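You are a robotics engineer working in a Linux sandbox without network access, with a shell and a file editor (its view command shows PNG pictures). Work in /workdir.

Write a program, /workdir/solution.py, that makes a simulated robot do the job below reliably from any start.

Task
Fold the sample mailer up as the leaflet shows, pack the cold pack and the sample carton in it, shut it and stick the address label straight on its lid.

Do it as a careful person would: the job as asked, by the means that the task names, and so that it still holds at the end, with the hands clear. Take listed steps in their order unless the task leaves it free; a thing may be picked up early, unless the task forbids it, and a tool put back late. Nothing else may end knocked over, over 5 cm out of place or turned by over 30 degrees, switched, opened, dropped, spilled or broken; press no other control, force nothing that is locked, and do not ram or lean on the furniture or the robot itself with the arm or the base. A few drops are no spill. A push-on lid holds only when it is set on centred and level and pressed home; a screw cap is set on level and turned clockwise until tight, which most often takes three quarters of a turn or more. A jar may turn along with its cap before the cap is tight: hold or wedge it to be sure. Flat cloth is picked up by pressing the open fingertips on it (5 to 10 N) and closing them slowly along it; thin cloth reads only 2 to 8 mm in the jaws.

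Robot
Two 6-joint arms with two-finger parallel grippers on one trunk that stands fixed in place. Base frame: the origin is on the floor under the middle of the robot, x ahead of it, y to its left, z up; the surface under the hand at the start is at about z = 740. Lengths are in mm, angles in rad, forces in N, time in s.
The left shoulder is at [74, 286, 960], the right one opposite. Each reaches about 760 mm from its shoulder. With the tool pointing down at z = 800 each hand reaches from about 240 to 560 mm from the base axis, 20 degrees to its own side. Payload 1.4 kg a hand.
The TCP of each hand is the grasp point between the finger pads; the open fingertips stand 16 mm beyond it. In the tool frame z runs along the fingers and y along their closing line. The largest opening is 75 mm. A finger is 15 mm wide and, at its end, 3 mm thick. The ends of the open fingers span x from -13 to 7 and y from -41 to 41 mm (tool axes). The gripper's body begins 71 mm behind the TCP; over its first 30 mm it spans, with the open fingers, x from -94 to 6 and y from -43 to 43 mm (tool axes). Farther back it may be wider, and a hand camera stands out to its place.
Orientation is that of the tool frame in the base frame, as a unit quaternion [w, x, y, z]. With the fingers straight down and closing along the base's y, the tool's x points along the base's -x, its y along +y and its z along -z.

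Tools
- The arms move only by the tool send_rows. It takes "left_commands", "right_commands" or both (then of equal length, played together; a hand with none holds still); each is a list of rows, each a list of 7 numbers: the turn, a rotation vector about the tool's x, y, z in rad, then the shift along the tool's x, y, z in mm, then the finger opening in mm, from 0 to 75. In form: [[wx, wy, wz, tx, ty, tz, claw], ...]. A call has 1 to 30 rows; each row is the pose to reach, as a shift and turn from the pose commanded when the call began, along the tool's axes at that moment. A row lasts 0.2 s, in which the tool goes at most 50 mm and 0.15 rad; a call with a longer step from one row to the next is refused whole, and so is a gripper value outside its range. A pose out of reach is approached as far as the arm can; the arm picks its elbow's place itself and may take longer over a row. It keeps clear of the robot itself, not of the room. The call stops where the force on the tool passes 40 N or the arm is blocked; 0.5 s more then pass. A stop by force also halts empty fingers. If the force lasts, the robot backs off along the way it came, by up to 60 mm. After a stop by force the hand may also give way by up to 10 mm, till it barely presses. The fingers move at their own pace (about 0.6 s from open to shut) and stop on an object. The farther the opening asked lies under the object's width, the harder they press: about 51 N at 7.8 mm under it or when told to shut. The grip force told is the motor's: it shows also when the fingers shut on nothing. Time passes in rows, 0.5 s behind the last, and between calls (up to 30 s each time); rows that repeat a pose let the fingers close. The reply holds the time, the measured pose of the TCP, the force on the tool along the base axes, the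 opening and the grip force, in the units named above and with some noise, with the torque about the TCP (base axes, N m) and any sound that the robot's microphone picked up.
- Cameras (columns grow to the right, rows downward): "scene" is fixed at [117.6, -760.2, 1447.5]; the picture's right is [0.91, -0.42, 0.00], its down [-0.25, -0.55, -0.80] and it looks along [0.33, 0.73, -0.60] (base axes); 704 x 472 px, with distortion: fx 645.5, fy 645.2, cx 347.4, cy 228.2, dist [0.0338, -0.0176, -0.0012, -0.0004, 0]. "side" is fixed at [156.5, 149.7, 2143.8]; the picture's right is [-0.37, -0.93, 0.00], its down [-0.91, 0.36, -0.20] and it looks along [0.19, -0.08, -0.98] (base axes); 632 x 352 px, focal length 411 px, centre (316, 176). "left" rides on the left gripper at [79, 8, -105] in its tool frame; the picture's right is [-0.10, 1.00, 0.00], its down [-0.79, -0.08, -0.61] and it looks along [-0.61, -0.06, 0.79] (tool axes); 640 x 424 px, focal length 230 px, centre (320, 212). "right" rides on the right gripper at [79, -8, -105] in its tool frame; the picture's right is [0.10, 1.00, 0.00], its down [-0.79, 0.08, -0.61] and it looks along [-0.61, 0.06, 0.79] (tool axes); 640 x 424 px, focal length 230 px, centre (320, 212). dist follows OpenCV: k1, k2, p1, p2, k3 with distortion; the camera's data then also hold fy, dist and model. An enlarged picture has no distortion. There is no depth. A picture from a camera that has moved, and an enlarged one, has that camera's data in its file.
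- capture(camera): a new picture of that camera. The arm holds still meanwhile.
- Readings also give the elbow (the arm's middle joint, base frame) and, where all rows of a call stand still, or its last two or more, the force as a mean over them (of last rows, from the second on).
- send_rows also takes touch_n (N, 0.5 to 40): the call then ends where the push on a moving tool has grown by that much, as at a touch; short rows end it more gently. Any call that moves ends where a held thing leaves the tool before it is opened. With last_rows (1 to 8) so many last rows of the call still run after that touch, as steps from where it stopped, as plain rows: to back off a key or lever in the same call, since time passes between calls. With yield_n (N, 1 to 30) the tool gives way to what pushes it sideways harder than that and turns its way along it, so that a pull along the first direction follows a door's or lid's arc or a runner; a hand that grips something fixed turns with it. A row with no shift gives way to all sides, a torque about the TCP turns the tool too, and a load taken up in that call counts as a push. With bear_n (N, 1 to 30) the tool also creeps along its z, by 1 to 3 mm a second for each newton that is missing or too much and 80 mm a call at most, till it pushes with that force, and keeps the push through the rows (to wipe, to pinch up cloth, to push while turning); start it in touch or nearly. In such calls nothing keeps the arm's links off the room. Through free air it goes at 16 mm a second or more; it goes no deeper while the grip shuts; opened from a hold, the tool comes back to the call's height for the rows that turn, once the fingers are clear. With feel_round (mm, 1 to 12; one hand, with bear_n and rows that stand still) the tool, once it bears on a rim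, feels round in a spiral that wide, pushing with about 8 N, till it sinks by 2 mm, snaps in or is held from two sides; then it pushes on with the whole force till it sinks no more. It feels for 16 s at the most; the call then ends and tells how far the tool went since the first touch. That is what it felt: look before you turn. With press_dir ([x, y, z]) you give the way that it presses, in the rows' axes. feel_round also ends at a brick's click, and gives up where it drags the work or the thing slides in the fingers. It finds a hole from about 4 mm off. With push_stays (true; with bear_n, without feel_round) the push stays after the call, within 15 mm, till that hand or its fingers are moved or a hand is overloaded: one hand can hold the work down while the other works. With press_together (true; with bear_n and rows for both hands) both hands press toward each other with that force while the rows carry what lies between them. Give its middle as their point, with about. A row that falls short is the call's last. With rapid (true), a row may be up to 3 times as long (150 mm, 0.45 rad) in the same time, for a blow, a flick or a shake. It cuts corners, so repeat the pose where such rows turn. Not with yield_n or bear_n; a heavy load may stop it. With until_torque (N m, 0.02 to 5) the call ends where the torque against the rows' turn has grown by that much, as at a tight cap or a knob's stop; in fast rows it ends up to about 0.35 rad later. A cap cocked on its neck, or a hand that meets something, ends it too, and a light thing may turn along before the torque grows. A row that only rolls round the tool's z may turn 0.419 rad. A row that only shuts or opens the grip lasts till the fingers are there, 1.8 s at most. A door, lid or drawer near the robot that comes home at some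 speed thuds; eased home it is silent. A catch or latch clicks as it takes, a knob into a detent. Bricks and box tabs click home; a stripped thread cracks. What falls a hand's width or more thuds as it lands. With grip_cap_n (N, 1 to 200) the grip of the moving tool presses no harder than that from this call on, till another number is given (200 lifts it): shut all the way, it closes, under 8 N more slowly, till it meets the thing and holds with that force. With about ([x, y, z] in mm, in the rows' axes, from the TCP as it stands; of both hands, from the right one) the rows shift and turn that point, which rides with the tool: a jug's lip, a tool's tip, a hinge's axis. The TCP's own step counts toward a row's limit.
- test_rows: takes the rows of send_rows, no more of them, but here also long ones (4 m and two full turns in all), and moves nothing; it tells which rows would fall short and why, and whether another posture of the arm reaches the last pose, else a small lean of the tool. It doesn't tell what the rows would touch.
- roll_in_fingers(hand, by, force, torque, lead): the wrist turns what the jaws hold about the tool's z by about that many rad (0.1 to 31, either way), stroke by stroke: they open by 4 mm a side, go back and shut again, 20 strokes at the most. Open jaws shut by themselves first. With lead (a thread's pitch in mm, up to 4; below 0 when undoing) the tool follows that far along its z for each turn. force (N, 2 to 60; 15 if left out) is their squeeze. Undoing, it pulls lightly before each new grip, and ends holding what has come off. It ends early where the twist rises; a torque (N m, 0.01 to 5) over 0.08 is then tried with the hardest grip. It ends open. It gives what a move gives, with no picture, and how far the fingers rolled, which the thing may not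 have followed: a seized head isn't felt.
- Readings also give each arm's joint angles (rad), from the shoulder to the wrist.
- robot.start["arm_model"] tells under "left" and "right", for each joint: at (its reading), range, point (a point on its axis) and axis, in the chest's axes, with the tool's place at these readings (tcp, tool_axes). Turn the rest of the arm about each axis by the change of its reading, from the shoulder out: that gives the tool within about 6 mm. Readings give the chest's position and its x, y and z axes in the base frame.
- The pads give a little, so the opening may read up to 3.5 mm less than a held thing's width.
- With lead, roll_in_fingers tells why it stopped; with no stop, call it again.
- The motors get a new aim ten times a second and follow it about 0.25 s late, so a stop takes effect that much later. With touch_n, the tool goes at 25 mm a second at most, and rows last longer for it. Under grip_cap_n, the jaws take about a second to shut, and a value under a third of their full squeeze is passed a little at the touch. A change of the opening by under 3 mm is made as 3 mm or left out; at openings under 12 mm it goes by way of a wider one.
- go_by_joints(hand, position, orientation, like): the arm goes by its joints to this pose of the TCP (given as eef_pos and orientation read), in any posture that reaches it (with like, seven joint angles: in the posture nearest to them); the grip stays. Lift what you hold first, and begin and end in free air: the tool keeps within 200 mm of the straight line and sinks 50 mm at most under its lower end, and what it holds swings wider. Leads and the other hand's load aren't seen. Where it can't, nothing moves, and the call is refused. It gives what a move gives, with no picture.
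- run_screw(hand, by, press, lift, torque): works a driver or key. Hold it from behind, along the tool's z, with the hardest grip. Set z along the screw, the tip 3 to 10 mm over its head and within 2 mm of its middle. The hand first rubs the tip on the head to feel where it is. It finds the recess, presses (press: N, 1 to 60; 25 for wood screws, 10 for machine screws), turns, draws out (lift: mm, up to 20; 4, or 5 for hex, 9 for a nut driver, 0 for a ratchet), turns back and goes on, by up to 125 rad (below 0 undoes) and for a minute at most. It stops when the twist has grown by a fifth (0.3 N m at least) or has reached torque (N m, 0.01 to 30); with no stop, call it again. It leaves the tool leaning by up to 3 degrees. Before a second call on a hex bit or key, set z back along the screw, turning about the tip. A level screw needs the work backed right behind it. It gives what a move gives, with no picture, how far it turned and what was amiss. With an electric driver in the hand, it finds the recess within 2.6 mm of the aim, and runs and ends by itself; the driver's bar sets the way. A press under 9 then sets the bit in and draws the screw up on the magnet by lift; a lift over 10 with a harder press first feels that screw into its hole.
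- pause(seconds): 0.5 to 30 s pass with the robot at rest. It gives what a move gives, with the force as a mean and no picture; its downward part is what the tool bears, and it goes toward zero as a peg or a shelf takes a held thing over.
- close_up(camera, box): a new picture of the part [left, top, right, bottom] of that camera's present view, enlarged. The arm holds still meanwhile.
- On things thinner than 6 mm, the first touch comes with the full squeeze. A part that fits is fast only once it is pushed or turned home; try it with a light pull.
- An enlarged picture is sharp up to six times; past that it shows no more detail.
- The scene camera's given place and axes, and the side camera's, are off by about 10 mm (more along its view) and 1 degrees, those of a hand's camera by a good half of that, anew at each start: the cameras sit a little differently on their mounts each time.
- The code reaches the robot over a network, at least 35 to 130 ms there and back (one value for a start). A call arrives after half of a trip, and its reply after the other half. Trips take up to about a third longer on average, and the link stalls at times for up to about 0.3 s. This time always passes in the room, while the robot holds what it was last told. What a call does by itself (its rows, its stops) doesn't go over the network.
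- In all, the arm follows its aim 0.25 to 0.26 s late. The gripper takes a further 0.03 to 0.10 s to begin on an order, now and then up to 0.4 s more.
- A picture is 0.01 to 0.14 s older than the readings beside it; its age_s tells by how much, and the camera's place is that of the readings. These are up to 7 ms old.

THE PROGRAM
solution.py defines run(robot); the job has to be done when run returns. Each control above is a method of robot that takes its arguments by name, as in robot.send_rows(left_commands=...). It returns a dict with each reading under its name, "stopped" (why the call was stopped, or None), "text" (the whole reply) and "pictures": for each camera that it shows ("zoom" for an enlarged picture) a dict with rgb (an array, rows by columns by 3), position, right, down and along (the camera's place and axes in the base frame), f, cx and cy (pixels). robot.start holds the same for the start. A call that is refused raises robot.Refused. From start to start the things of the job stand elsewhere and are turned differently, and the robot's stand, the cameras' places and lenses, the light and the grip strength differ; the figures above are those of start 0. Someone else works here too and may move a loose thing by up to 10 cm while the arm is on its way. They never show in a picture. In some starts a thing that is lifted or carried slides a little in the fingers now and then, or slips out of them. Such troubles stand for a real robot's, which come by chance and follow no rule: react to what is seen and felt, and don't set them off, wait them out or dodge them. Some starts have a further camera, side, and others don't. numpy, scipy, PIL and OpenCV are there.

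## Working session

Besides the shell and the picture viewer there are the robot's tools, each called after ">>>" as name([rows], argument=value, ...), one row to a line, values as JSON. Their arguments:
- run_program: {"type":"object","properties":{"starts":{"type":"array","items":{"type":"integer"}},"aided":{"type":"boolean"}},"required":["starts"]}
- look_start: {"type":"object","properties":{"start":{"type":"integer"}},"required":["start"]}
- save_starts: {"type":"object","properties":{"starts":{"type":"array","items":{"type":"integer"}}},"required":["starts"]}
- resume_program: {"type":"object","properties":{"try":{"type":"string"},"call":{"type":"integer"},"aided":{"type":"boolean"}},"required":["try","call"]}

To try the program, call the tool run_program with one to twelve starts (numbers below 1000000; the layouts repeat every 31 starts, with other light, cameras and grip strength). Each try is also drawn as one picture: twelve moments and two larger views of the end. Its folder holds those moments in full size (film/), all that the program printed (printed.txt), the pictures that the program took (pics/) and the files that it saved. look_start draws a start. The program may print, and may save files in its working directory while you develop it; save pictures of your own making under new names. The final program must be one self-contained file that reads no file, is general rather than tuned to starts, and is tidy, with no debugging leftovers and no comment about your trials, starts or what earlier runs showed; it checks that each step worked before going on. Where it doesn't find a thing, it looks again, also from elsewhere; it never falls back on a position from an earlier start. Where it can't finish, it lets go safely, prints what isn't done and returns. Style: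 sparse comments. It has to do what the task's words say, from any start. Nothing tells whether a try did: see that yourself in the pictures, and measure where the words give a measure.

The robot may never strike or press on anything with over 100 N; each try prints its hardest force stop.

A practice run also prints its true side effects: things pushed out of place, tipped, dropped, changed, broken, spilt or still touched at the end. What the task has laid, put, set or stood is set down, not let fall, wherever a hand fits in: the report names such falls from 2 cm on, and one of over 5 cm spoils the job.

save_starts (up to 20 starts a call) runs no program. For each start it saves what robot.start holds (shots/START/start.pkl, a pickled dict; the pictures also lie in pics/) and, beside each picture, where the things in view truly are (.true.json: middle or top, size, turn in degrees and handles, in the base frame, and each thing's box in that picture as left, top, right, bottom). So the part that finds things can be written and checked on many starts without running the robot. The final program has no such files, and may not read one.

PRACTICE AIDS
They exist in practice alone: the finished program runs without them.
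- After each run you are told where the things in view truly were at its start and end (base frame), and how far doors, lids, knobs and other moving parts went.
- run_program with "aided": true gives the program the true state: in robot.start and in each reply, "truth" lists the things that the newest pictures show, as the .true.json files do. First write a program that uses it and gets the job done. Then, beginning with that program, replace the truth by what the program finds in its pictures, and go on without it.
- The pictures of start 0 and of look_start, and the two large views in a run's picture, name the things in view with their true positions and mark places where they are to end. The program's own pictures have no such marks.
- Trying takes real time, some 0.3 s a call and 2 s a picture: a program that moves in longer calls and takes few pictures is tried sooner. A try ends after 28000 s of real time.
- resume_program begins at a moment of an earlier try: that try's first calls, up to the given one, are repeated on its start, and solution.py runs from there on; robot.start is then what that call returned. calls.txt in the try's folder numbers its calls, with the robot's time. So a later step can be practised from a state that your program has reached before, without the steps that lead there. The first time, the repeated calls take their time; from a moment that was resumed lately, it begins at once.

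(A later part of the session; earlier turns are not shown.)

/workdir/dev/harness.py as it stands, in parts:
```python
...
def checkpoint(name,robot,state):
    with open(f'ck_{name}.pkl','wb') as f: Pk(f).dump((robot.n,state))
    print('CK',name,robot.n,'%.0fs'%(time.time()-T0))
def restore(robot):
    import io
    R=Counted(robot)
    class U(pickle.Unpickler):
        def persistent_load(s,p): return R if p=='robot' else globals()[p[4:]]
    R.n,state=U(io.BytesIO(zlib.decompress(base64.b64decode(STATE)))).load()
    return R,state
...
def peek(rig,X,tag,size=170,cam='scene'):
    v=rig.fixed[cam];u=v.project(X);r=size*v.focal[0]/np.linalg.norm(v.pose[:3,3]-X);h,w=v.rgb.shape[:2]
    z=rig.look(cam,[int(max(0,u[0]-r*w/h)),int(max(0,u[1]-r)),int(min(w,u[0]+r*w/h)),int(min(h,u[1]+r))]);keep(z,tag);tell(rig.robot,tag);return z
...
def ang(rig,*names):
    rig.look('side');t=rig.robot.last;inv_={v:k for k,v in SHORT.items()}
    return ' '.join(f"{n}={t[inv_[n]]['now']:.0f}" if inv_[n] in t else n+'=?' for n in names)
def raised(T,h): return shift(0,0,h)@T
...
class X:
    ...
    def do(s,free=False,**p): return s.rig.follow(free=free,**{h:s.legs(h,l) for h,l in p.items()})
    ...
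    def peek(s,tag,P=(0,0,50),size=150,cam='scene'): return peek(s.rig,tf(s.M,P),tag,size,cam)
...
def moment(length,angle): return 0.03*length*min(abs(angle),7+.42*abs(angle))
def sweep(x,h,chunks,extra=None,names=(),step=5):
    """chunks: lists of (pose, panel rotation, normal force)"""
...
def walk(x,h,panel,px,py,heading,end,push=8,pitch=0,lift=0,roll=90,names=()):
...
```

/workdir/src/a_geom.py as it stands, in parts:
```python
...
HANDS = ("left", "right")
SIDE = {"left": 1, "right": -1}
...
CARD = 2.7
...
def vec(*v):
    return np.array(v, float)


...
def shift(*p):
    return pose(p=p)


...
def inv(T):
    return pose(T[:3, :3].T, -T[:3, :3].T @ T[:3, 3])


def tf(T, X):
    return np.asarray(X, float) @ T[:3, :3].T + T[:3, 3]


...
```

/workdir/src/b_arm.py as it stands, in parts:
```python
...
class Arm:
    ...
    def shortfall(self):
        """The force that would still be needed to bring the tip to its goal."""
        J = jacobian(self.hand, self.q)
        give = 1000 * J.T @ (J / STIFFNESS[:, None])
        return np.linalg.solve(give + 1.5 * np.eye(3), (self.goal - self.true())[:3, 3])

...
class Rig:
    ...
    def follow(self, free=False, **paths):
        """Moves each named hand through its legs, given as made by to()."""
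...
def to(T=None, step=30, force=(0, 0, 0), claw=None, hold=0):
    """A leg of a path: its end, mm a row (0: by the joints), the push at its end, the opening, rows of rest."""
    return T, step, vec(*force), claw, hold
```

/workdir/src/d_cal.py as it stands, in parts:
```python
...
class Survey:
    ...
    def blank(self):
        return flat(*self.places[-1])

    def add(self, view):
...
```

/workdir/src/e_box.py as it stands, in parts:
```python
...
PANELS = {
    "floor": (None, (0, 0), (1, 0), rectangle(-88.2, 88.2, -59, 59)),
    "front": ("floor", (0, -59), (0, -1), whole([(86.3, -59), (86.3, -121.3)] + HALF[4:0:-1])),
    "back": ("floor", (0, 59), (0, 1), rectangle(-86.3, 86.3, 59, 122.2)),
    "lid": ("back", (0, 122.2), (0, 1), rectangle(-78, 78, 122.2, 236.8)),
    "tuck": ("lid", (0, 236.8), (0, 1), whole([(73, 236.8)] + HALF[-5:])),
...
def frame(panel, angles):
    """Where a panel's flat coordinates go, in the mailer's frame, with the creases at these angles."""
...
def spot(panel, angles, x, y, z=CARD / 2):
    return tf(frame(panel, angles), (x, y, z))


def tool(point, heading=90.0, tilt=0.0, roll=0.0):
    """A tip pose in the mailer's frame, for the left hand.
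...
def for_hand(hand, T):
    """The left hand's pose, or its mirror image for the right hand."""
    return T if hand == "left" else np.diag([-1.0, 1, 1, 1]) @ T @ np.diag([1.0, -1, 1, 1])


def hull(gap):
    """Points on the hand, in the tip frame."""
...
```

```bash
cd /workdir && cat src/f_room.py dev/e9.py dev/dry.py dev/chk.py dev/build.py dev/mont.py dev/lay.py
```

```text
# ---------------------------------------------------------------- the room

class Block:
    """An upright box on the table: its pose, its half sizes, its height."""

    def __init__(self, place, half, height):
        self.place, self.half, self.height = place, vec(*half), height

    def beside(self, P):
        """Level distances of points from it, negative inside."""
        d = abs((P[..., :2] - self.place[:2, 3]) @ self.place[:2, :2]) - self.half
        return np.linalg.norm(np.maximum(d, 0), axis=-1) + np.minimum(d.max(-1), 0)

    def distance(self, P):
        level, above = self.beside(P), P[..., 2] - TABLE - self.height
        return np.where(above > 0, np.hypot(np.maximum(level, 0), above), np.maximum(level, above))


class Room:
    """What the hands and the blank have to keep clear of."""

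    def __init__(self):
        self.blocks = {}
        self.edge = vec(0, 0)

    def inland(self, P):
        return P[..., 0] - np.polyval(self.edge, P[..., 1])

    def clearance(self, T, gap=0, but=()):
        P = tf(T, hull(gap))
        beam = np.hypot(np.maximum(P[:, 0] - 165, 0), np.maximum(abs(P[:, 2] - 835) - 25, 0)).min() - 8
        return min([beam] + [block.distance(P).min() for name, block in self.blocks.items() if name not in but])

    def ease(self, hand, poses, gap=0, but=()):
        """At least 1 where the joints and the hand have ample room in all these poses, under 0 where they have none."""
        joints = min(margin(hand, T) for T in poses)
        return (joints - 0.05) / 0.3 if joints < 0.05 else min((joints - 0.05) / 0.3, min(self.clearance(T, gap, but) for T in poses) / 25)


# ---------------------------------------------------------------- pushing the flat blank

CENTRE, SPREAD = vec(0, 58), 150.0
# Seats for a fingertip in the outline: the place, the open side, how far off it a push may point.
SEATS = [((0, -117), -90, 55), ((0, 298), 90, 10)] + [
    ((s * x, y), 90 + s * (side - 90), cone) for s in (-1, 1) for (x, y), side, cone in (
        ((147, -66), -45, 55), ((147, 66), 45, 55), ((103, 126), 20, 80), ((80, 238), 35, 45), ((200, -60), -90, 10),
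        ((200, 60), 90, 10), ((226, 0), 0, 10), ((79, 262), 0, 10), ((138, 192), 0, 10), ((70, -127), -90, 10))]
RIM = edge_points([OUTLINE], 22, 4)[0]


def carried(states, points):
    """Points of the blank for states (x, y, yaw in rad)."""
    c, s = np.cos(states[..., 2:]), np.sin(states[..., 2:])
    return np.stack([states[..., :1] + c * points[..., 0] - s * points[..., 1],
                     states[..., 1:2] + s * points[..., 0] + c * points[..., 1]], -1)


def strokes():
    """Every push: its seat, the seat's open side, and the blank's path in its own frame."""
    seats, sides, paths = [], [], []
    for point, side, cone in SEATS:
        for off in np.linspace(-cone, cone, 3 + 2 * int(cone / 20)):
            f, r = rz(side + 180 + off)[:2, 0], np.subtract(point, CENTRE)
            w = (r[0] * f[1] - r[1] * f[0]) / SPREAD ** 2 + 1e-7
            pole = CENTRE + vec(-f[1], f[0]) / w
            speed = abs(w) * np.linalg.norm(point - pole)
            for length in (10, 20, 35, 60, 100, 160, 240)[:7 if cone > 10 else 5]:
                a = np.linspace(0, 1, 7) * length * w / speed
                turned = carried(np.c_[0 * a, 0 * a, a], pole[None])[:, 0]
                seats.append(point), sides.append(rz(side)[:2, 0]), paths.append(np.c_[pole - turned, a])
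    return np.array(seats, float), np.array(sides), np.array(paths)


def plan_strokes(room, M, goal, depth=5, width=30):
    """First strokes of the best ways found to push the blank from M to goal, the best one first."""
    seats, sides, paths = strokes()
    target = vec(*tf(goal, (*CENTRE, 0))[:2], np.radians(yaw_of(goal)))

    def crowding(states):
        rim = carried(states, RIM)
        total = np.maximum(0, 55 - room.inland(carried(states, CENTRE[None])[..., 0, :])) / 10
        for block in room.blocks.values():
            total = total + np.maximum(0, 14 - block.beside(rim).min(-1)) / (10 if block.height > 40 else 25)
        return total

    def remainder(states):
        away = np.linalg.norm(carried(states, CENTRE[None])[..., 0, :] - target[:2], axis=-1)
        off = np.hypot(away, 150 * wrap(states[..., 2] - target[2], 2 * np.pi))
        return off / 60 + 1.5 * np.clip((off - 6) / 10, 0, 1)

    states, spent, first = vec(*M[:2, 3], np.radians(yaw_of(M)))[None], np.zeros(1), None
    best = np.full(len(paths), np.inf)
    for _ in range(depth):
        ways = np.concatenate([carried(states[:, None], paths[None, ..., :2]), (states[:, None, None, 2] + paths[..., 2])[..., None]], -1)
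        tips = np.concatenate([carried(ways[:, :, 0], (seats + 24 * sides)[None, :, None]),
                               carried(ways[:, :, ::2], seats[None, :, None, None])[..., 0, :]], 2)
        reach = np.min([np.maximum(abs(np.linalg.norm(tips - shoulder(h)[:2], axis=-1) - 380).max(-1), 110) for h in HANDS], 0)
        fit = (reach < 190) & (room.inland(tips).min(-1) > 14) & (tips[..., 0].min(-1) > 228)
        for block in room.blocks.values():
            fit &= block.beside(tips).min(-1) > (50 if block.height > 40 else 24)
        node, stroke = np.nonzero(fit)
        ends = ways[node, stroke, -1]
        cost = spent[node] + 0.6 + (reach[node, stroke] - 110) / 200
        kept = np.argsort(cost + remainder(ends))[:25 * width]
        node, stroke, ends, cost = node[kept], stroke[kept], ends[kept], cost[kept]
        cost += np.maximum(0, crowding(ways[node, stroke, 2::2]).max(-1) - 0.9 * crowding(states)[node])
        origin = stroke if first is None else first[node]
        np.minimum.at(best, origin, cost + remainder(ends))
        order = np.argsort(cost + remainder(ends))
        cells = np.round(ends[order] / (25, 25, 0.15))
        kept = order[np.sort(np.unique(cells, axis=0, return_index=True)[1])[:width]]
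        states, spent, first = ends[kept], cost[kept], origin[kept]
    return [(seats[k], sides[k], paths[k]) for k in np.argsort(best)[:12] if np.isfinite(best[k])]


def reaching(hand, point, roll):
    """A tip pose at a point near the table, leaning outward as far as its distance asks."""
    d = point[:2] - shoulder(hand)[:2]
    return tool(point, np.degrees(np.arctan2(d[1], d[0])), np.clip((np.linalg.norm(d) - 370) / 5, 0, 42), roll)


def stroke_poses(room, M, seat, side, path):
    """The hand that suits a stroke best and its poses: above, down, seated, along. None if neither can."""
    points = [(*(seat + 24 * side), 70), (*(seat + 24 * side), -1)] + [(*p, -1) for p in carried(path, seat[None])[:, 0]]
    options = []
    for hand in HANDS:
        for roll in range(-90, 91, 30):
            poses = [reaching(hand, p, roll) @ shift(3 * abs(roll) / 90, 0, 0) for p in tf(M, points)]
            if inverse(hand, poses[1]) is not None:
                options.append((min(room.ease(hand, poses), 1) - abs(roll) / 900 - np.linalg.norm(poses[4][:3, 3] - shoulder(hand)) / 2000, hand, poses))
    return max((o for o in options if o[0] > -0.15), key=lambda o: o[0], default=(0, None, None))[1:]


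def overlook(room, hand, point, height=130):
    """A pose from which the hand's camera sees the point well."""
    d = point[:2] - shoulder(hand)[:2]
    options = []
    for pitch in range(0, 46, 9):
        for turn in (0, -25, 25, -50, 50):
            T = tool((0, 0, 0), np.degrees(np.arctan2(d[1], d[0])) + turn, pitch)
            C = T @ camera_mount(hand)
            gaze = C[:3, 2] - 0.25 * C[:3, 1]
            T[:3, 3] = point + vec(0, 0, height) - (C[:3, 3] - gaze * (height + C[2, 3]) / gaze[2]) * (1, 1, 0)
            options.append((min(room.ease(hand, [T], 60), 1) - pitch / 150 - abs(turn) / 200, T))
    return max(options, key=lambda o: o[0])[1]
def run(robot):
    robot,(rig,sv)=restore(robot);M=sv.blank()
    room=Room();room.edge=vec(0,228);room.blocks['feeder']=Block(flat(534,-265,-54),(58,70),78);goal=flat(385,20,-90)
    last=None
    for k in range(6):
        if np.linalg.norm((M-goal)[:2,3])<10 and abs(wrap(yaw_of(M)+90))<3.5: break
        for st in plan_strokes(room,M,goal):
            h,P=stroke_poses(room,M,*st)
            if h: break
        if last and last!=h: rig.follow(free=True,**{last:[to(park(last),0)]})
        last=h;rig.follow(free=True,**{h:[to(P[0],0,claw=0),to(raised(P[1],14),20),to(P[1],5)]})
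        legs=[to(force=(0,0,-3.5))]+[to(B,9,1.6*unit((B-A)[:3,3])-(0,0,3.5)) for A,B in zip(P[1:],P[2:])]
        E=M@flat(*st[2][-1,:2],np.degrees(st[2][-1,2]),0);back=shift(*(8*E[:3,:2]@st[1]))@P[-1]
        rig.follow(**{h:legs+[to(hold=0,force=legs[-1][2]),to(back,8),to(raised(back,60),20),to(overlook(room,h,tf(E,(0,30,0))),0,claw=60,hold=2)]})
        v=rig.look(h);M=levelled(v.pose@find_blank(v,E)[0]) if not globals().get('DRY') else E
        print(h,st[0],'want',E[:2,3],yaw_of(E),'got',M[:2,3],yaw_of(M));tell(robot)
    sv.moved(M)
    for h in(last,'right' if last=='left' else 'left'):
        sv.tour(h,2);rig.follow(free=True,**{h:[to(park(h),0,claw=0)]})
    print(sv.solve(),sv.places);N=sv.blank()
    rig.follow(free=True,left=[to(N@tool((-200,60,130),30,10,60),0)],right=[to(N@for_hand('right',tool((-60,-35,110),25,45,-90)),0)])
    checkpoint('placed',robot,(rig,sv))
    x=X(rig,sv.blank());H=tool((-45,-35,CARD),25,45,-90)
    x.do(right=[to(raised(H,15),20),to(H,4),to(H,force=(0,0,-14),hold=1)]);x.w('right','hold')
    def walk(panel,px,py,heading,roll,end,push=7,h='left'):
        a=lambda k:{panel:k};d=rz(heading)[:,0]
        P=lambda k,out=0,up=0:tool(spot(panel,a(k),px-out*d[0],py-out*d[1],0)+vec(0,0,up),heading,5,roll)
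        F=lambda k:push*frame(panel,a(k))[:3,:3]@d
        x.do(free=True,**{h:[to(P(0,14,90),0,claw=0),to(P(0,14,15),20),to(P(0,14,-1.5),5)]})
        x.do(**{h:[to(P(0,2,-1.5),4),to(P(0,2,-1.5),force=F(0)+vec(0,0,-1),hold=1)]+[to(P(k,2),3,F(k)) for k in range(10,end+1,10)]});x.w(h,'walk')
        x.do(**{h:[to(),to(P(end,20),10),to(P(end/2,25),20)]})
    walk('left back ear',-140.4,88,0,90,50);x.peek('ear')
    checkpoint('ear',robot,(rig,sv))
    S=lambda th,px,z,e:tool(spot('back',{'back':th},px,98,z),0,90-e,90)
    x.do(free=True,left=[to(S(0,-170,40,34),0),to(S(0,-160,0,34),8)])
    x.do(left=[to(S(0,-92,0,34),8),to(S(10,-90,0,33),3),to(S(20,-86,-2,30),3)]);x.w('left');x.peek('shovel',(-80,80,20),100)
    x.do(left=[to(S(25,-68,-4,28),5)]+[to(S(k,-68,-3,25),6) for k in range(35,121,10)]);x.w('left');x.w('right');x.peek('bw115')
    x.do(right=[to(),to(raised(backed(H,20),10),10),to(tool((-170,-30,50),50,35,-70),25),to(tool((-220,-20,120),70,20,-40),30)])
    x.do(left=[to(S(k,-68,-3,e),6) for k,e in((125,26),(135,28),(145,30),(155,33),(165,36),(175,38))]+[to(force=(0,0,-3),hold=2)]);x.w('left');x.peek('bw175')
    x.do(left=[to(S(k,-68,-3,e),10) for k,e in((160,35),(140,30),(120,26),(100,25),(80,25),(60,25))]+[to(S(60,-170,-3,25),20),to(raised(S(60,-200,-3,25),80),30,hold=3)]);x.peek('free')
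    checkpoint('bw',robot,(rig,sv))
"""Plays solution.py against a kinematic stand-in: reach, joint ends, table, beam, other hand."""
import sys,os,pickle,numpy as np,builtins
os.makedirs('/workdir/tmp/dry',exist_ok=True);os.chdir('/workdir/tmp/dry')
G={'__name__':'sol'};exec(compile(open('/workdir/solution.py').read(),'solution.py','exec'),G);globals().update({k:v for k,v in G.items() if not k.startswith('__')})
st=pickle.load(open(f'/workdir/shots/{sys.argv[1] if len(sys.argv)>1 else 16}/start.pkl','rb'))
say=print
class Fake:
    Refused=RuntimeError;start=st;n=0
    def __getattr__(s,k):
        def f(**a):
            r=dict(st);r['pictures']={k:st['pictures']['scene'] for k in('scene','side','zoom')}|{h:st['pictures'][h] for h in HANDS} if k in('capture','close_up') else {}
            r['text']='';return r
        return f
rows=[0]
def send(s,commands,**o):
    n=max(len(c) for c in commands.values());rows[0]+=n;worst={}
    for i in range(n):
        P={}
        for h,arm in s.arms.items():
            if h in commands: arm.command,arm.claw=commands[h][min(i,len(commands[h])-1)];arm.gap=arm.claw;arm.q=arm.command
            T=forward(h,arm.q);H=hull(arm.claw);P[h]=tf(T,H[H[:,2]<-45])
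            if h in commands:
                for k,v,lim in(('margin',margin(h,T),.1),('table',P[h][:,2].min()-TABLE,-8),('beam',np.hypot(np.maximum(P[h][:,0]-165,0),np.maximum(abs(P[h][:,2]-835)-25,0)).min(),8)):
                    if v<min(lim,worst.get(h+k,(99,))[0]): worst[h+k]=(round(v,2),i)
        v=np.linalg.norm(P['left'][::3,None]-P['right'][None,::3],axis=2).min()
        if v<min(35,worst.get('hands',(99,))[0]): worst['hands']=(round(v),i)
    for h in commands: s.arms[h].q=s.arms[h].aim
    if worst:
        f=sys._getframe();L=[]
        while f: L+=[f'{f.f_code.co_name}:{f.f_lineno}'] if f.f_code.co_filename=='solution.py' and f.f_code.co_name not in('follow','do') else [];f=f.f_back
        say('WARN',L[:2],n,{k:(float(a),b) for k,(a,b) in worst.items()})
    return True
G['STIFFNESS']=np.full(6,1e9);G['Arm'].band=lambda s,q:np.zeros(6);G['Rig'].send=send;G['Rig'].settle=lambda *a,**k:None;G['Arm'].learn=lambda *a:None
G['Survey'].add=lambda *a:True;G['Survey'].solve=lambda *a:0
for k in('peek','tell','tipcam','where','keep','checkpoint','print'): G[k]=lambda *a,**k:None
G['ang']=lambda *a:'';G['DRY']=True
G['run'](Fake());say('dry run done; rows',rows[0])
import glob,numpy as np
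exec(''.join(open(f).read() for f in sorted(glob.glob('/workdir/src/?_*.py'))))
np.set_printoptions(precision=1,suppress=True,linewidth=200)
def pdist(P,panel,angles):
    Q=tf(inv(frame(panel,angles)),P);poly=PANELS[panel][3].astype(np.float32)
    d=np.array([max(0,-cv2.pointPolygonTest(poly,(float(x),float(y)),True)) for x,y,_ in Q])
    return np.hypot(d,Q[:,2]-CARD/2)
def check(hand,T,angles={},gap=0,other=None,skip=(),places=((365,0),(400,0),(385,60),(385,-40)),tag='',depth=30):
    """T is for the left hand, in the mailer frame"""
    T=for_hand(hand,T);H=hull(gap);P=tf(T,H[H[:,2]<-depth])
    ds={p:pdist(P,p,angles).min() for p in PANELS if p not in skip};near=sorted(ds,key=ds.get)[:2]
    ms=[];beam=999
    for x,y in places:
        M=flat(x,y,-90);ms.append(margin(hand,M@T));W=tf(M,P)
        beam=min(beam,np.hypot(np.maximum(W[:,0]-165,0),np.maximum(abs(W[:,2]-835)-25,0)).min())
    s=f"{tag} {hand[0]} tip{T[:3,3].round()} margin {np.array(ms).round(2).tolist()} table {P[:,2].min():.0f} beam {beam:.0f} "+' '.join(f'{p}:{ds[p]:.0f}' for p in near)
    if other is not None: s+=' other %.0f'%np.linalg.norm(P[:,None]-tf(other,hull(0))[None],axis=2).min()
    print(s)
import sys,glob,base64,zlib
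# build.py experiment.py [checkpoint.pkl]
s=''.join(open(f).read() for f in sorted(glob.glob('/workdir/src/?_*.py')))
if len(sys.argv)>1:
    s+=open('/workdir/dev/harness.py').read()
    s+='STATE=%r\n'%(base64.b64encode(zlib.compress(open(sys.argv[2],'rb').read())).decode() if len(sys.argv)>2 else None)
    s+=open(sys.argv[1]).read()
compile(s,'solution.py','exec');open('/workdir/solution.py','w').write(s)
import sys,cv2,numpy as np
# mont.py out cols scale gamma files...
out,cols,sc,g=sys.argv[1],int(sys.argv[2]),float(sys.argv[3]),float(sys.argv[4])
ims=[]
for f in sys.argv[5:]:
    im=cv2.imread(f); im=(255*(im/255.)**g).astype(np.uint8)
    im=cv2.resize(im,None,fx=sc,fy=sc,interpolation=cv2.INTER_AREA if sc<1 else cv2.INTER_CUBIC)
    cv2.putText(im,f.split('/')[-1][:-4],(4,14),0,0.5,(0,255,255),1);ims.append(im)
H=max(i.shape[0] for i in ims);W=max(i.shape[1] for i in ims)
rows=(len(ims)+cols-1)//cols
M=np.zeros((H*rows,W*cols,3),np.uint8)
for k,i in enumerate(ims): M[k//cols*H:k//cols*H+i.shape[0],k%cols*W:k%cols*W+i.shape[1]]=i
cv2.imwrite(out,M)
import json,glob,pickle,numpy as np,cv2
exec(''.join(open(f).read() for f in sorted(glob.glob('/workdir/src/?_*.py'))))
def truth(s):
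    d={}
    for f in glob.glob(f'/workdir/shots/{s}/pics/*.true.json'):
        j=json.load(open(f))
        for t in (j if isinstance(j,list) else j.get('things')): d[t['name']]=t
    return d
if __name__=='__main__':
    tiles=[]
    for s in range(31):
        st=pickle.load(open(f'shots/{s}/start.pkl','rb'));d=truth(s)
        vs=[View(p,k) for k,p in st['pictures'].items()]
        g=table_grid(50,900,-600,700,4,TABLE)[::-1,::-1].transpose(1,0,2)
        v=next((v for v in vs if v.name=='side'),None) or next(v for v in vs if v.name=='scene')
        im=(255*(sample(v.rgb,v.project(g))/255.)**.55).astype(np.uint8)[:,:,::-1].copy()
        px=lambda P:np.round(np.c_[(700-P[:,1])/4,(900-P[:,0])/4]).astype(np.int32)
        cv2.polylines(im,[px(tf(flat(360,0,-90),np.c_[OUTLINE,0*OUTLINE[:,0]]))],True,(0,255,0))
        for n,c in (('address label',(0,0,255)),('cold pack',(255,255,0)),('sample carton',(255,0,255))):
            if n in d:
                t=d[n];r=rectangle(-t['size'][0]/2,t['size'][0]/2,-t['size'][1]/2,t['size'][1]/2)
                cv2.polylines(im,[px(tf(flat(*t['centre'][:2],t['yaw']),np.c_[r,0*r[:,0]]))],True,c)
        cv2.putText(im,f'{s} {v.name}',(2,12),0,.45,(0,255,255));tiles.append(im)
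        print(s,*[(np.array(d[n]['centre'][:2]).astype(int).tolist(),int(d[n]['yaw'])) if n in d else None for n in('sample mailer','address label')],end='; ')
    tiles+=[tiles[0]*0]*4
    cv2.imwrite('tmp/a.png',np.vstack([np.hstack(tiles[i:i+5]) for i in range(0,35,5)]))
```

>>> resume_program(try="019_start16", call=47, aided=true)

```text
start 16: the program ran to its end; ended at 180 s after 37 calls; force stops 0; side effects: none; picture: runs/023_start16/film.png
truly, at the start (base frame, mm): sample mailer middle [441.0, 112.0, 741.0], turned -89.0 degrees; cold pack middle [543.0, 429.0, 749.0], turned 109.0 degrees; sample mailer inside top [445.0, 112.0, 743.0], turned -89.0 degrees; sample carton middle [361.0, 412.0, 749.0], turned 177.0 degrees; address label middle [485.0, -301.0, 816.0], turned -54.0 degrees; sample mailer right front ear middle [355.0, -1.0, 741.0], turned to -0.0 degrees (shut 90.0, open 0.0); sample mailer left front ear middle [349.0, 221.0, 741.0], turned to -0.0 degrees (shut 90.0, open 0.0); sample mailer left inner wall middle [437.0, 301.0, 741.0], turned to 0.0 degrees (shut 90.0, open 0.0); sample mailer left wall top middle [437.0, 267.0, 741.0], turned to 0.0 degrees (shut 90.0, open 0.0); sample mailer left outer wall middle [438.0, 232.0, 741.0], turned to -0.0 degrees (shut 90.0, open 0.0); sample mailer front wall middle [351.0, 110.0, 741.0], turned to 0.0 degrees (shut 90.0, open 0.0); sample mailer right wall top middle [445.0, -43.0, 741.0], turned to 0.0 degrees (shut 90.0, open 0.0); sample mailer right outer wall middle [444.0, -8.0, 741.0], turned to -0.0 degrees (shut 90.0, open 0.0); sample mailer right inner wall middle [446.0, -77.0, 741.0], turned to 0.0 degrees (shut 90.0, open 0.0); sample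 mailer left back ear middle [528.0, 225.0, 741.0], turned to 0.0 degrees (shut 90.0, open 0.0); sample mailer right back ear middle [533.0, 3.0, 741.0], turned to 0.0 degrees (shut 90.0, open 0.0)
truly, at the end (base frame, mm): sample mailer middle [392.0, 23.0, 742.0], turned -94.0 degrees; cold pack middle [543.0, 429.0, 749.0], turned 109.0 degrees; sample mailer inside top [396.0, 23.0, 743.0], turned -94.0 degrees; sample carton middle [361.0, 412.0, 749.0], turned 177.0 degrees; address label middle [485.0, -301.0, 816.0], turned -54.0 degrees; sample mailer right inner wall middle [378.0, -166.0, 742.0], turned to 0.0 degrees (shut 90.0, open 0.0); sample mailer right wall top middle [380.0, -132.0, 742.0], turned to 0.0 degrees (shut 90.0, open 0.0); sample mailer left inner wall middle [405.0, 211.0, 742.0], turned to 0.0 degrees (shut 90.0, open 0.0); sample mailer left wall top middle [403.0, 177.0, 742.0], turned to 0.0 degrees (shut 90.0, open 0.0); sample mailer right outer wall middle [383.0, -97.0, 742.0], turned to 0.0 degrees (shut 90.0, open 0.0); sample mailer left back ear middle [489.0, 127.0, 742.0], turned to 0.1 degrees (shut 90.0, open 0.0); sample mailer left outer wall middle [400.0, 142.0, 742.0], turned to 0.1 degrees (shut 90.0, open 0.0); sample mailer right front ear middle [294.0, -82.0, 742.0], turned to 0.0 degrees (shut 90.0, open 0.0); sample mailer right back ear middle [472.0, -95.0, 742.0], turned to 0.1 degrees (shut 90.0, open 0.0); label feeder middle [534.0, -265.0, 777.0], turned -54.0 degrees; sample mailer left lid wing middle [579.0, 110.0, 742.0], turned to 0.3 degrees (shut 90.0, open 0.0)
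truly, parts that move: sample mailer right front ear turns from 90 (shut) to 0 (open) degrees: -0 at the start, -0 to -0 on the way, 0 at the end; sample mailer left front ear turns from 90 (shut) to 0 (open) degrees: -0 at the start, -0 to -0 on the way, 0 at the end; sample mailer left inner wall turns from 90 (shut) to 0 (open) degrees: 0 at the start, 0 to 0 on the way, 0 at the end; sample mailer left wall top turns from 90 (shut) to 0 (open) degrees: 0 at the start, 0 to 0 on the way, 0 at the end; sample mailer left outer wall turns from 90 (shut) to 0 (open) degrees: -0 at the start, -0 to 0.1 on the way, 0.1 at the end; sample mailer front wall turns from 90 (shut) to 0 (open) degrees: 0 at the start, 0 to 0 on the way, 0 at the end; sample mailer right wall top turns from 90 (shut) to 0 (open) degrees: 0 at the start, 0 to 0 on the way, 0 at the end; sample mailer right outer wall turns from 90 (shut) to 0 (open) degrees: -0 at the start, -0 to 0.1 on the way, 0 at the end
CK hold 48 4s
  in left goal [-133.8  188.2    2.3] is [-126.5  181.4    1.3] F [-9.1 -2.2  3.8] gap 0.0
  walk BW=-0 LID=0 LW=1 left goal [-121.3  188.2   55.3] is [-75.7 167.4  37.7] F [-1.1  0.2 -0.8] gap 0.0
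  rest BW=-0 LID=? LW=1
CK wing 54 20s
  at [-95. 160.   1.] lag [16. -1.  2.] F [0. 0. 0.] BW=0 LID=-0 LW=1 LBE=0
  at [-85. 154.  15.] lag [-10.  -0.  -7.] F [2.7 0.5 0.9] BW=0 LID=-0 LW=0 LBE=0
  at [-65. 142.  26.] lag [-3.  1. -2.] F [1.3 0.4 0.9] BW=0 LID=-0 LW=0 LBE=0
under ([391.0, 22.0, 741.0], -94.0, 0) FW=0 BW=0 RFE=0 LBE=0 RBE=0 LO=0 LT=0 RO=0 RT=0 LID=-0 LW=0
  at [-58. 108.  35.] lag [-4.  0. -8.] F [0.8 0.5 2. ] BW=0 LID=-0 LW=0 LBE=0
  at [-58.  89.  46.] lag [-4.  1. -8.] F [0.5 0.5 2. ] BW=0 LID=? LW=0 LBE=0
  at [-58.  68.  54.] lag [ -1.   1. -10.] F [0.1 0.7 1.8] BW=0 LID=? LW=0 LBE=0
  at [-58.  46.  53.] lag [  0.  -0. -10.] F [0.4 0.6 1.2] BW=0 LID=? LW=? LBE=0
110 ([391.0, 22.0, 741.0], -94.0, 0) FW=0 BW=0 LFE=0 RFE=0 LBE=0 RBE=0 LO=0 LT=0 LI=0 RO=0 RT=0
  at [-58.  28.  44.] lag [-0. -4. -7.] F [0.7 0.4 0.8] BW=-0 LID=? LW=0 LBE=0
  at [-58.  14.  29.] lag [ 0. -3. -6.] F [ 0.9 -0.1  0.9] BW=-0 LID=? LW=0 LBE=0
  at [-58.   7.  12.] lag [ 0. -2. -6.] F [ 0.9 -0.3  1. ] BW=-0 LID=? LW=0 LBE=0
  at [-58.   7.  10.] lag [-1.  5. -1.] F [ 0.6 -0.3  0.2] BW=-0 LID=? LW=0 LBE=0
175 ([392.0, 23.0, 742.0], -94.0, 0) FW=0 BW=-0 LFE=0 LBE=0 LO=0 LT=0 LI=0 RO=0 RT=0 RI=0 LW=0
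free ([392.0, 23.0, 742.0], -94.0, 0) RFE=0 LBE=0 RBE=0 LO=0 LT=0 LI=0 RO=0 RT=0 RI=0 LW=0
BW=? LID=? LW=0 LBE=0
CK bw 84 63s
```

View /workdir/runs/023_start16/film.png

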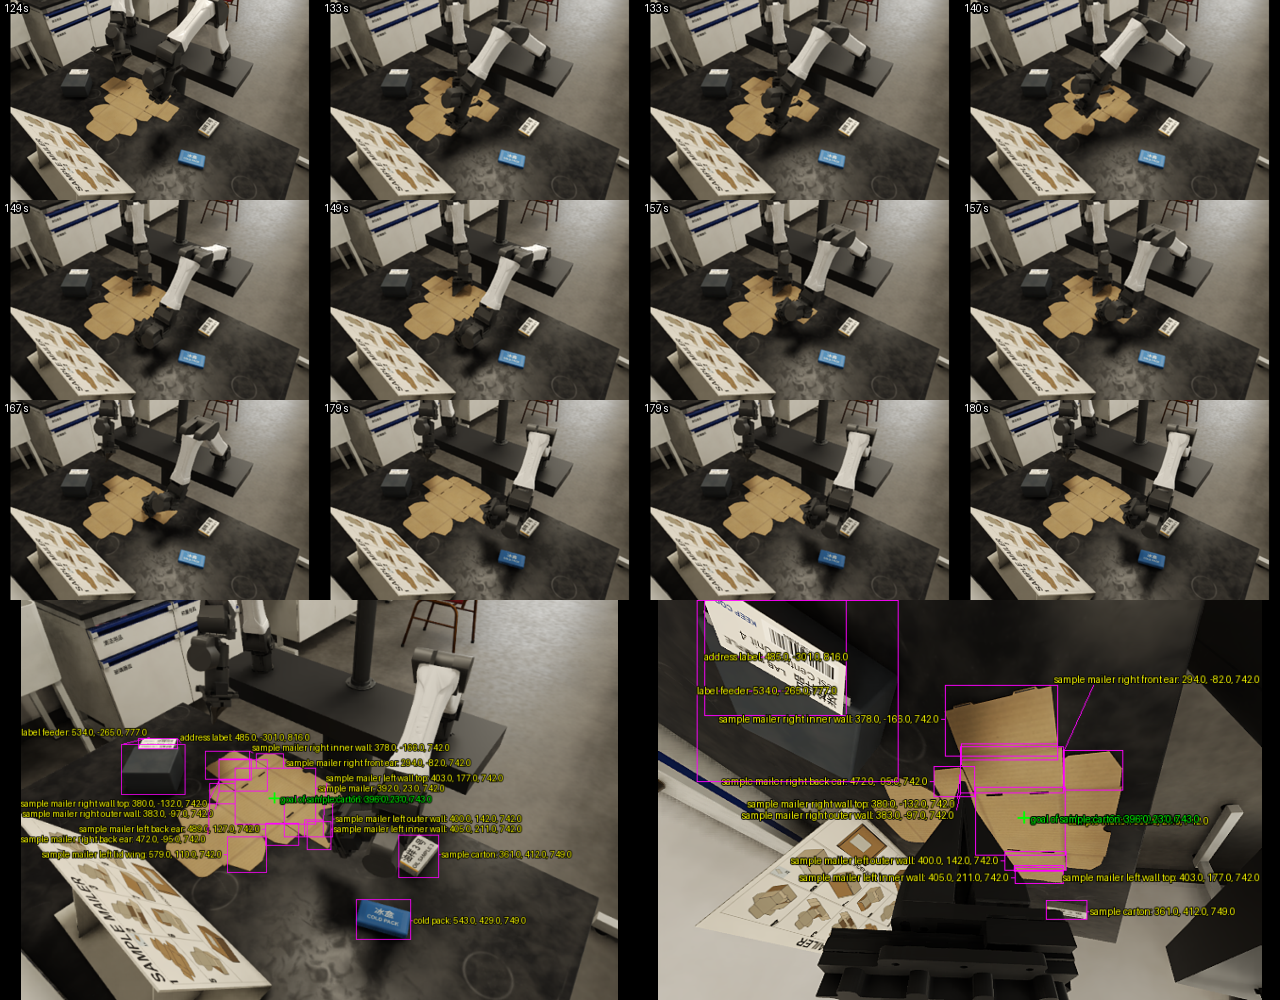

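View /workdir/start0/pics/000_scene.png

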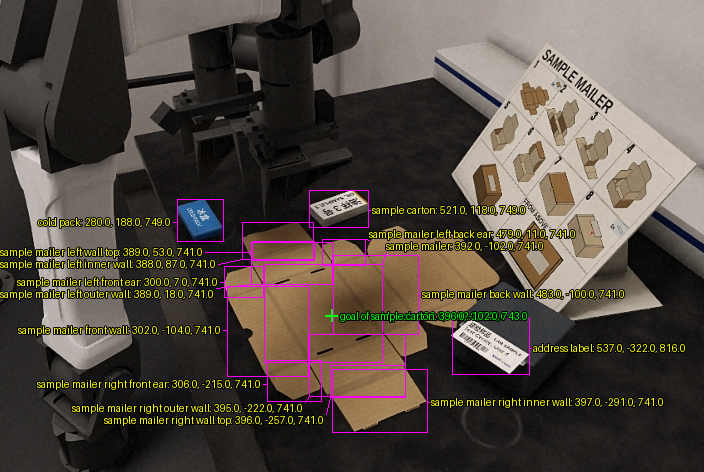

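```bash
cd /workdir && cat > dev/e15.py <<'EOF'
def hold(x,H,f=20,h='right'):
    x.do(**{h:[to(raised(H,50),0),to(raised(H,12),20),to(H,4),to(H,force=(0,0,-f/2)),to(H,force=(0,0,-f),hold=1)]})
def unhold(h='right'):
    return [to(force=(0,0,-8)),to()]
def run(robot):
    robot,(rig,sv)=restore(robot)
    x=X(rig,sv.blank());H=tool((-30,172,CARD),62,42,-60)
    hold(x,H,16)
    walk(x,'left','left wing',-131.8,182,0,30,7,28,0,names=('BW','LID','LW'))
    x.do(right=unhold()+[to(raised(H,30),10)])
    H=tool((-15,15,CARD),55,45,-90);hold(x,H)
    checkpoint('wing',robot,(rig,sv))
    S=lambda th,px,py,z,e:tool(spot('back',{'back':th},px,py,z),10,90-e,90)
    W=lambda th,px,py,z,e:(S(th,px,py,z,e),frame('back',{'back':th})[:3,:3],(moment(176,th)+35*np.cos(np.radians(th)))/(py-59)*(th>0))
    x.do(free=True,left=[to(S(0,-160,175,40,32),0),to(S(0,-150,175,1,32),8)])
    n=('BW','LID','LW','LBE')
    e=sweep(x,'left',[[W(0,-105,172,1,32)],[W(10,-90,165,-2,30)],[W(20,-65,150,-4,28)]],names=n);x.peek('under')
    e=sweep(x,'left',[[W(30,-60,135,-4,26),W(40,-58,122,-4,25)]]+[[W(k,-58,118,-4,25),W(k+12,-58,118,-4,25)] for k in(50,74,98)],e,names=n);x.peek('110')
    x.do(right=[to(force=(0,0,-8)),to(),to(raised(H,12),10),to(tool((-110,-30,25),45,45,-90),25),to(tool((-180,-30,50),50,35,-70),25),to(tool((-220,-20,120),70,20,-40),30)])
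    e=sweep(x,'left',[[W(k,-58,116,-4,el),W(k+12,-58,116,-4,el)] for k,el in((120,27),(142,32),(162,37))],e,names=n);x.peek('175')
    x.do(left=[to(*W(k,-58,112,-4,el)[:1],10,W(k,-58,112,-4,el)[1][:,2]*f) for k,el,f in((160,35,5),(140,30,4),(120,26,2.5),(100,25,1),(80,25,0),(60,25,0))]+[to(S(60,-170,112,-4,25),20),to(raised(S(60,-200,112,-4,25),80),30,hold=3)]);x.peek('free');print(ang(rig,*n))
    checkpoint('bw',robot,(rig,sv))
EOF
python3 dev/build.py dev/e15.py runs/019_start16/ck_placed.pkl && python3 dev/dry.py
```

```text
dry run done; rows 214
```

>>> resume_program(try="019_start16", call=47, aided=true)

```text
start 16: the program ran to its end; ended at 184 s after 37 calls; force stops 0; side effects: none; picture: runs/024_start16/film.png
truly, at the start (base frame, mm): sample mailer middle [441.0, 112.0, 741.0], turned -89.0 degrees; cold pack middle [543.0, 429.0, 749.0], turned 109.0 degrees; sample mailer inside top [445.0, 112.0, 743.0], turned -89.0 degrees; sample carton middle [361.0, 412.0, 749.0], turned 177.0 degrees; address label middle [485.0, -301.0, 816.0], turned -54.0 degrees; sample mailer right front ear middle [355.0, -1.0, 741.0], turned to -0.0 degrees (shut 90.0, open 0.0); sample mailer left front ear middle [349.0, 221.0, 741.0], turned to -0.0 degrees (shut 90.0, open 0.0); sample mailer left inner wall middle [437.0, 301.0, 741.0], turned to 0.0 degrees (shut 90.0, open 0.0); sample mailer left wall top middle [437.0, 267.0, 741.0], turned to 0.0 degrees (shut 90.0, open 0.0); sample mailer left outer wall middle [438.0, 232.0, 741.0], turned to -0.0 degrees (shut 90.0, open 0.0); sample mailer front wall middle [351.0, 110.0, 741.0], turned to 0.0 degrees (shut 90.0, open 0.0); sample mailer right wall top middle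 [445.0, -43.0, 741.0], turned to 0.0 degrees (shut 90.0, open 0.0); sample mailer right outer wall middle [444.0, -8.0, 741.0], turned to -0.0 degrees (shut 90.0, open 0.0); sample mailer right inner wall middle [446.0, -77.0, 741.0], turned to 0.0 degrees (shut 90.0, open 0.0); sample mailer left back ear middle [528.0, 225.0, 741.0], turned to 0.0 degrees (shut 90.0, open 0.0); sample mailer right back ear middle [533.0, 3.0, 741.0], turned to 0.0 degrees (shut 90.0, open 0.0)
truly, at the end (base frame, mm): sample mailer middle [394.0, 23.0, 741.0], turned -90.0 degrees; cold pack middle [543.0, 429.0, 749.0], turned 109.0 degrees; sample mailer inside top [398.0, 23.0, 743.0], turned -90.0 degrees; sample carton middle [361.0, 412.0, 749.0], turned 177.0 degrees; address label middle [485.0, -301.0, 816.0], turned -54.0 degrees; sample mailer right inner wall middle [394.0, -166.0, 742.0], turned to 0.0 degrees (shut 90.0, open 0.0); sample mailer right wall top middle [394.0, -132.0, 742.0], turned to 0.0 degrees (shut 90.0, open 0.0); sample mailer left inner wall middle [395.0, 212.0, 742.0], turned to 0.0 degrees (shut 90.0, open 0.0); sample mailer left wall top middle [395.0, 178.0, 742.0], turned to 0.0 degrees (shut 90.0, open 0.0); sample mailer right outer wall middle [394.0, -97.0, 742.0], turned to 0.0 degrees (shut 90.0, open 0.0); sample mailer left back ear middle [484.0, 134.0, 742.0], turned to 0.0 degrees (shut 90.0, open 0.0); sample mailer left outer wall middle [395.0, 143.0, 742.0], turned to 0.0 degrees (shut 90.0, open 0.0); sample mailer right front ear middle [305.0, -88.0, 742.0], turned to 0.0 degrees (shut 90.0, open 0.0); label feeder middle [534.0, -265.0, 777.0], turned -54.0 degrees; sample mailer left lid wing middle [575.0, 123.0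, 742.0], turned to 0.0 degrees (shut 90.0, open 0.0); sample mailer right back ear middle [483.0, -88.0, 742.0], turned to 0.0 degrees (shut 90.0, open 0.0)
truly, parts that move: sample mailer right front ear turns from 90 (shut) to 0 (open) degrees: -0 at the start, -0 to -0 on the way, 0 at the end; sample mailer left front ear turns from 90 (shut) to 0 (open) degrees: -0 at the start, -0 to -0 on the way, 0 at the end; sample mailer left inner wall turns from 90 (shut) to 0 (open) degrees: 0 at the start, 0 to 0 on the way, 0 at the end; sample mailer left wall top turns from 90 (shut) to 0 (open) degrees: 0 at the start, 0 to 0 on the way, 0 at the end; sample mailer left outer wall turns from 90 (shut) to 0 (open) degrees: -0 at the start, -0 to -0 on the way, 0 at the end; sample mailer front wall turns from 90 (shut) to 0 (open) degrees: 0 at the start, 0 to 0 on the way, 0 at the end; sample mailer right wall top turns from 90 (shut) to 0 (open) degrees: 0 at the start, 0 to 0 on the way, 0 at the end; sample mailer right outer wall turns from 90 (shut) to 0 (open) degrees: -0 at the start, -0 to 0.1 on the way, 0 at the end
  in left goal [-133.8  188.2    2.3] is [-129.8  182.9    0.6] F [-7.9 -1.8  5.1] gap 0.0
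  walk BW=-0 LID=0 LW=0 left goal [-126.8  188.2   32. ] is [-94.  176.8  22.6] F [-0.1 -0.3 -1.3] gap 0.0
  rest BW=-0 LID=0 LW=0
CK wing 56 28s
  at [-105.  172.    1.] lag [20. -6. -1.] F [0. 0. 0.] BW=0 LID=-0 LW=-0 LBE=0
  at [-90. 164.  16.] lag [-11.   3.  -6.] F [3.  0.1 0.8] BW=0 LID=-0 LW=0 LBE=0
  at [-65. 146.  27.] lag [-4.  1. -3.] F [1.5 0.3 0.8] BW=0 LID=-0 LW=0 LBE=0
under ([394.0, 23.0, 741.0], -90.0, 0) FW=0 BW=0 RFE=0 LBE=0 RBE=0 LO=0 RO=0 RT=0 LID=-0 LW=0 TK=0
  at [-58. 111.  38.] lag [-4.  1. -7.] F [1.  0.4 1.7] BW=0 LID=-0 LW=0 LBE=0
  at [-58.  91.  51.] lag [-1.  1. -8.] F [0.6 0.5 1.7] BW=0 LID=-0 LW=0 LBE=0
  at [-58.  68.  60.] lag [-2. -0. -7.] F [0.7 0.6 1.3] BW=0 LID=? LW=0 LBE=0
  at [-58.  44.  59.] lag [  0.  -0. -10.] F [0.4 0.5 1.1] BW=0 LID=? LW=? LBE=0
110 ([394.0, 23.0, 741.0], -90.0, 0) FW=0 BW=0 LFE=0 RFE=0 LBE=0 RBE=0 LO=0 LT=0 LI=0 RO=0 RT=0
  at [-58.  25.  47.] lag [-1. -2. -7.] F [0.7 0.4 0.8] BW=0 LID=? LW=0 LBE=0
  at [-58.  10.  31.] lag [ 1. -4. -7.] F [0.7 0.1 0.8] BW=0 LID=? LW=? LBE=0
  at [-58.   3.  13.] lag [ 2. -3. -5.] F [ 0.9 -0.3  0.7] BW=0 LID=? LW=? LBE=0
175 ([394.0, 23.0, 741.0], -90.0, 0) FW=0 BW=0 LFE=0 RFE=0 LBE=0 LO=0 LT=0 LI=0 RO=0 RT=0 RI=0
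free ([394.0, 23.0, 741.0], -90.0, 0) RFE=0 LBE=0 RBE=0 LO=0 LT=0 LI=0 RO=0 RT=0 RI=0 LW=0
BW=? LID=? LW=0 LBE=0
CK bw 84 80s
```

```bash
cd /workdir && cat > src/g_bench.py <<'EOF'


# ---------------------------------------------------------------- working on the mailer

UP = vec(0, 0, 1)
FINGER = np.array([(x, s * (3 + 0.2 * d), -d) for d in range(0, 50, 2) for s in (-1, 1) for x in (7, 0, -8 - 0.2 * d)], float)


def other(hand):
    return HANDS[hand == "left"]


def raised(T, height):
    return shift(0, 0, height) @ T


def backed(T, distance):
    return T @ shift(0, 0, -distance)


def moment(length, angle):
    """N mm that a crease of this length takes when first bent this far."""
    return 0.03 * length * min(abs(angle), 7 + 0.42 * abs(angle))


def against(panel, angles, x, y, *attitude):
    """The pose in which the shut fingers touch the panel's outer face at this place."""
    T = tool(spot(panel, angles, x, y, 0), *attitude)
    F = frame(panel, angles)
    points, outline = tf(inv(F) @ T, FINGER), PANELS[panel][3].astype(np.float32)
    depth = max([z for x, y, z in points if cv2.pointPolygonTest(outline, (x, y), False) >= 0], default=0)
    return shift(*(-depth * F[:3, 2])) @ T


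class Bench:
    """Moves given in the mailer's frame for the left hand; the right hand makes their mirror image."""

    def __init__(self, rig, M):
        self.rig, self.M, self.angles = rig, M, {}

    def axes(self, hand):
        return self.M[:3, :3] * (SIDE[hand], 1, 1)

    def do(self, free=False, **paths):
        return self.rig.follow(free=free, **{hand: [
            (None if T is None else self.M @ for_hand(hand, T), step, self.axes(hand) @ force, claw, hold)
            for T, step, force, claw, hold in legs] for hand, legs in paths.items()})

    def tip(self, hand):
        return for_hand(hand, inv(self.M) @ self.rig.tip(hand))

    def goal(self, hand):
        return for_hand(hand, inv(self.M) @ self.rig.arms[hand].goal)

    def press(self, T, force=20):
        """Legs that set the shut fingers down at T and bear on it."""
        return [to(raised(T, 12), 20, claw=0), to(T, 4), to(force=-force / 2 * UP), to(force=-force * UP, hold=1)]

    def ease(self, hand):
        """Legs that take the push off."""
        return [to(force=self.axes(hand).T @ self.rig.arms[hand].force * 0.4), to()]

    def sweep(self, hand, stages, extra=(0, 0, 0), step=5):
        """Follows stages of (pose, panel axes, push in those axes), adding what the push falls short."""
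        for stage in stages:
            self.do(**{hand: [to(T, step, R @ np.add(push, extra)) for T, R, push in stage]})
            _, R, push = stage[-1]
            short = R.T @ self.axes(hand).T @ self.rig.arms[hand].shortfall()
            trace(self, hand, R, np.add(push, extra))
            extra = np.clip(extra + 0.8 * short, (-2, -2, -0.6 * push[2]), (2, 2, 2 + 0.6 * push[2]))
        return extra
EOF
cat >> dev/harness.py <<'EOF'

NAMES=[]
def trace(b,h,R,F):
    g,t=b.goal(h),b.tip(h)
    print('  at',g[:3,3].round(),'lag',(R.T@(g-t)[:3,3]).round(),'F',F,ang(b.rig,*NAMES) if NAMES else '')
def pk(b,tag,P=(0,0,50),size=150,cam='scene'): return peek(b.rig,tf(b.M,P),tag,size,cam)
def wh(b,h,tag=''): print(' ',tag,h,'goal',b.goal(h)[:3,3],'is',b.tip(h)[:3,3],'F',b.axes(h).T@b.rig.reply[h+'_wrist_force'],'gap',b.rig.arms[h].gap)
def clear(b,angles,skip=(),tag=''):
    if not globals().get('DRY'): return
    out=[]
    for h in HANDS:
        H=hull(b.rig.arms[h].claw);P=tf(inv(b.M)@b.rig.arms[h].goal,H[H[:,2]<-28]);ds={}
        for p in PANELS:
            if p in skip: continue
            Q=tf(inv(frame(p,angles)),P);poly=PANELS[p][3].astype(np.float32)
            ds[p]=np.hypot([max(0,-cv2.pointPolygonTest(poly,(x,y),True)) for x,y,_ in Q],Q[:,2]-CARD/2).min()
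        out+=[h[0]+': '+' '.join(f'{p}={ds[p]:.0f}' for p in sorted(ds,key=ds.get)[:2])]
    sys.stdout.write(f'clear {tag} {out}\n')
EOF
cat > dev/e16.py <<'EOF'
def run(robot):
    robot,(rig,sv)=restore(robot)
    b=Bench(rig,sv.blank());H=tool((-25,28,CARD),-5,48,90)
    A=lambda k:{'front':k};Rk=lambda k:frame('front',A(k))[:3,:3]
    E=lambda k,out=0:tool(spot('front',A(k),-24,-121.3,0)+vec(0,-out,0),90,4,-90)
    b.do(free=True,left=[to(raised(H,60),0,claw=0)],right=[to(raised(E(0,16),90),0,claw=0)])
    b.do(left=b.press(H),right=[to(raised(E(0,16),15),20),to(raised(E(0,16),-1),5),to(force=-2.5*UP)])
    b.do(right=[to(raised(E(0,2),-1),4,(0,1.2,-2.5)),to(force=(0,3,-2.5)),to(force=(0,9,-2.5),hold=1)]);wh(b,'right','in')
    NAMES[:]=['FW']
    b.do(right=[to(force=(0,9,0))]+[to(E(k,2),3,Rk(k)@vec(0,9-k/12,moment(176,k)/62)) for k in(10,20,30,40)]);wh(b,'right','walk '+ang(rig,'FW'));clear(b,A(40))
    W=lambda k,r,tilt:(against('front',A(k),-24,-59-r,90,tilt,-90),Rk(k),(0,0,moment(176,k)/(r if k>85 else 60)))
    e=b.sweep('right',[[W(55,56,6),W(70,50,8)],[W(85,48,10),W(100,48,14)],[W(115,48,18),W(130,48,22)],[W(142,48,24),W(154,48,24)],[W(168,48,24)],[W(168,48,24)]]);pk(b,'over');clear(b,A(168))
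    b.do(right=[to(W(k,48,t)[0],10,Rk(k)[:,2]*f) for k,t,f in((155,24,4),(140,22,2.5),(120,18,1),(100,14,0),(75,8,0))]+[to(raised(W(75,48,8)[0],70),20)],left=[to(force=-20*UP)])
    b.do(left=b.ease('left')+[to(raised(H,50),15)]);pk(b,'rest');print(ang(rig,'FW'))
    checkpoint('fw',robot,(rig,sv))
EOF
python3 dev/build.py dev/e16.py runs/019_start16/ck_placed.pkl && python3 dev/dry.py
```

```text
clear  ['l: floor=16 back=19', 'r: front=31 right front ear=63']
WARN ['sweep:904', 'run:1022'] 6 {'hands': (28.0, 5)}
WARN ['sweep:904', 'run:1022'] 3 {'hands': (27.0, 2)}
WARN ['sweep:904', 'run:1022'] 1 {'hands': (27.0, 0)}
clear  ['l: floor=16 back=19', 'r: front=31 floor=37']
WARN ['run:1023'] 15 {'hands': (25.0, 0)}
dry run done; rows 101
```

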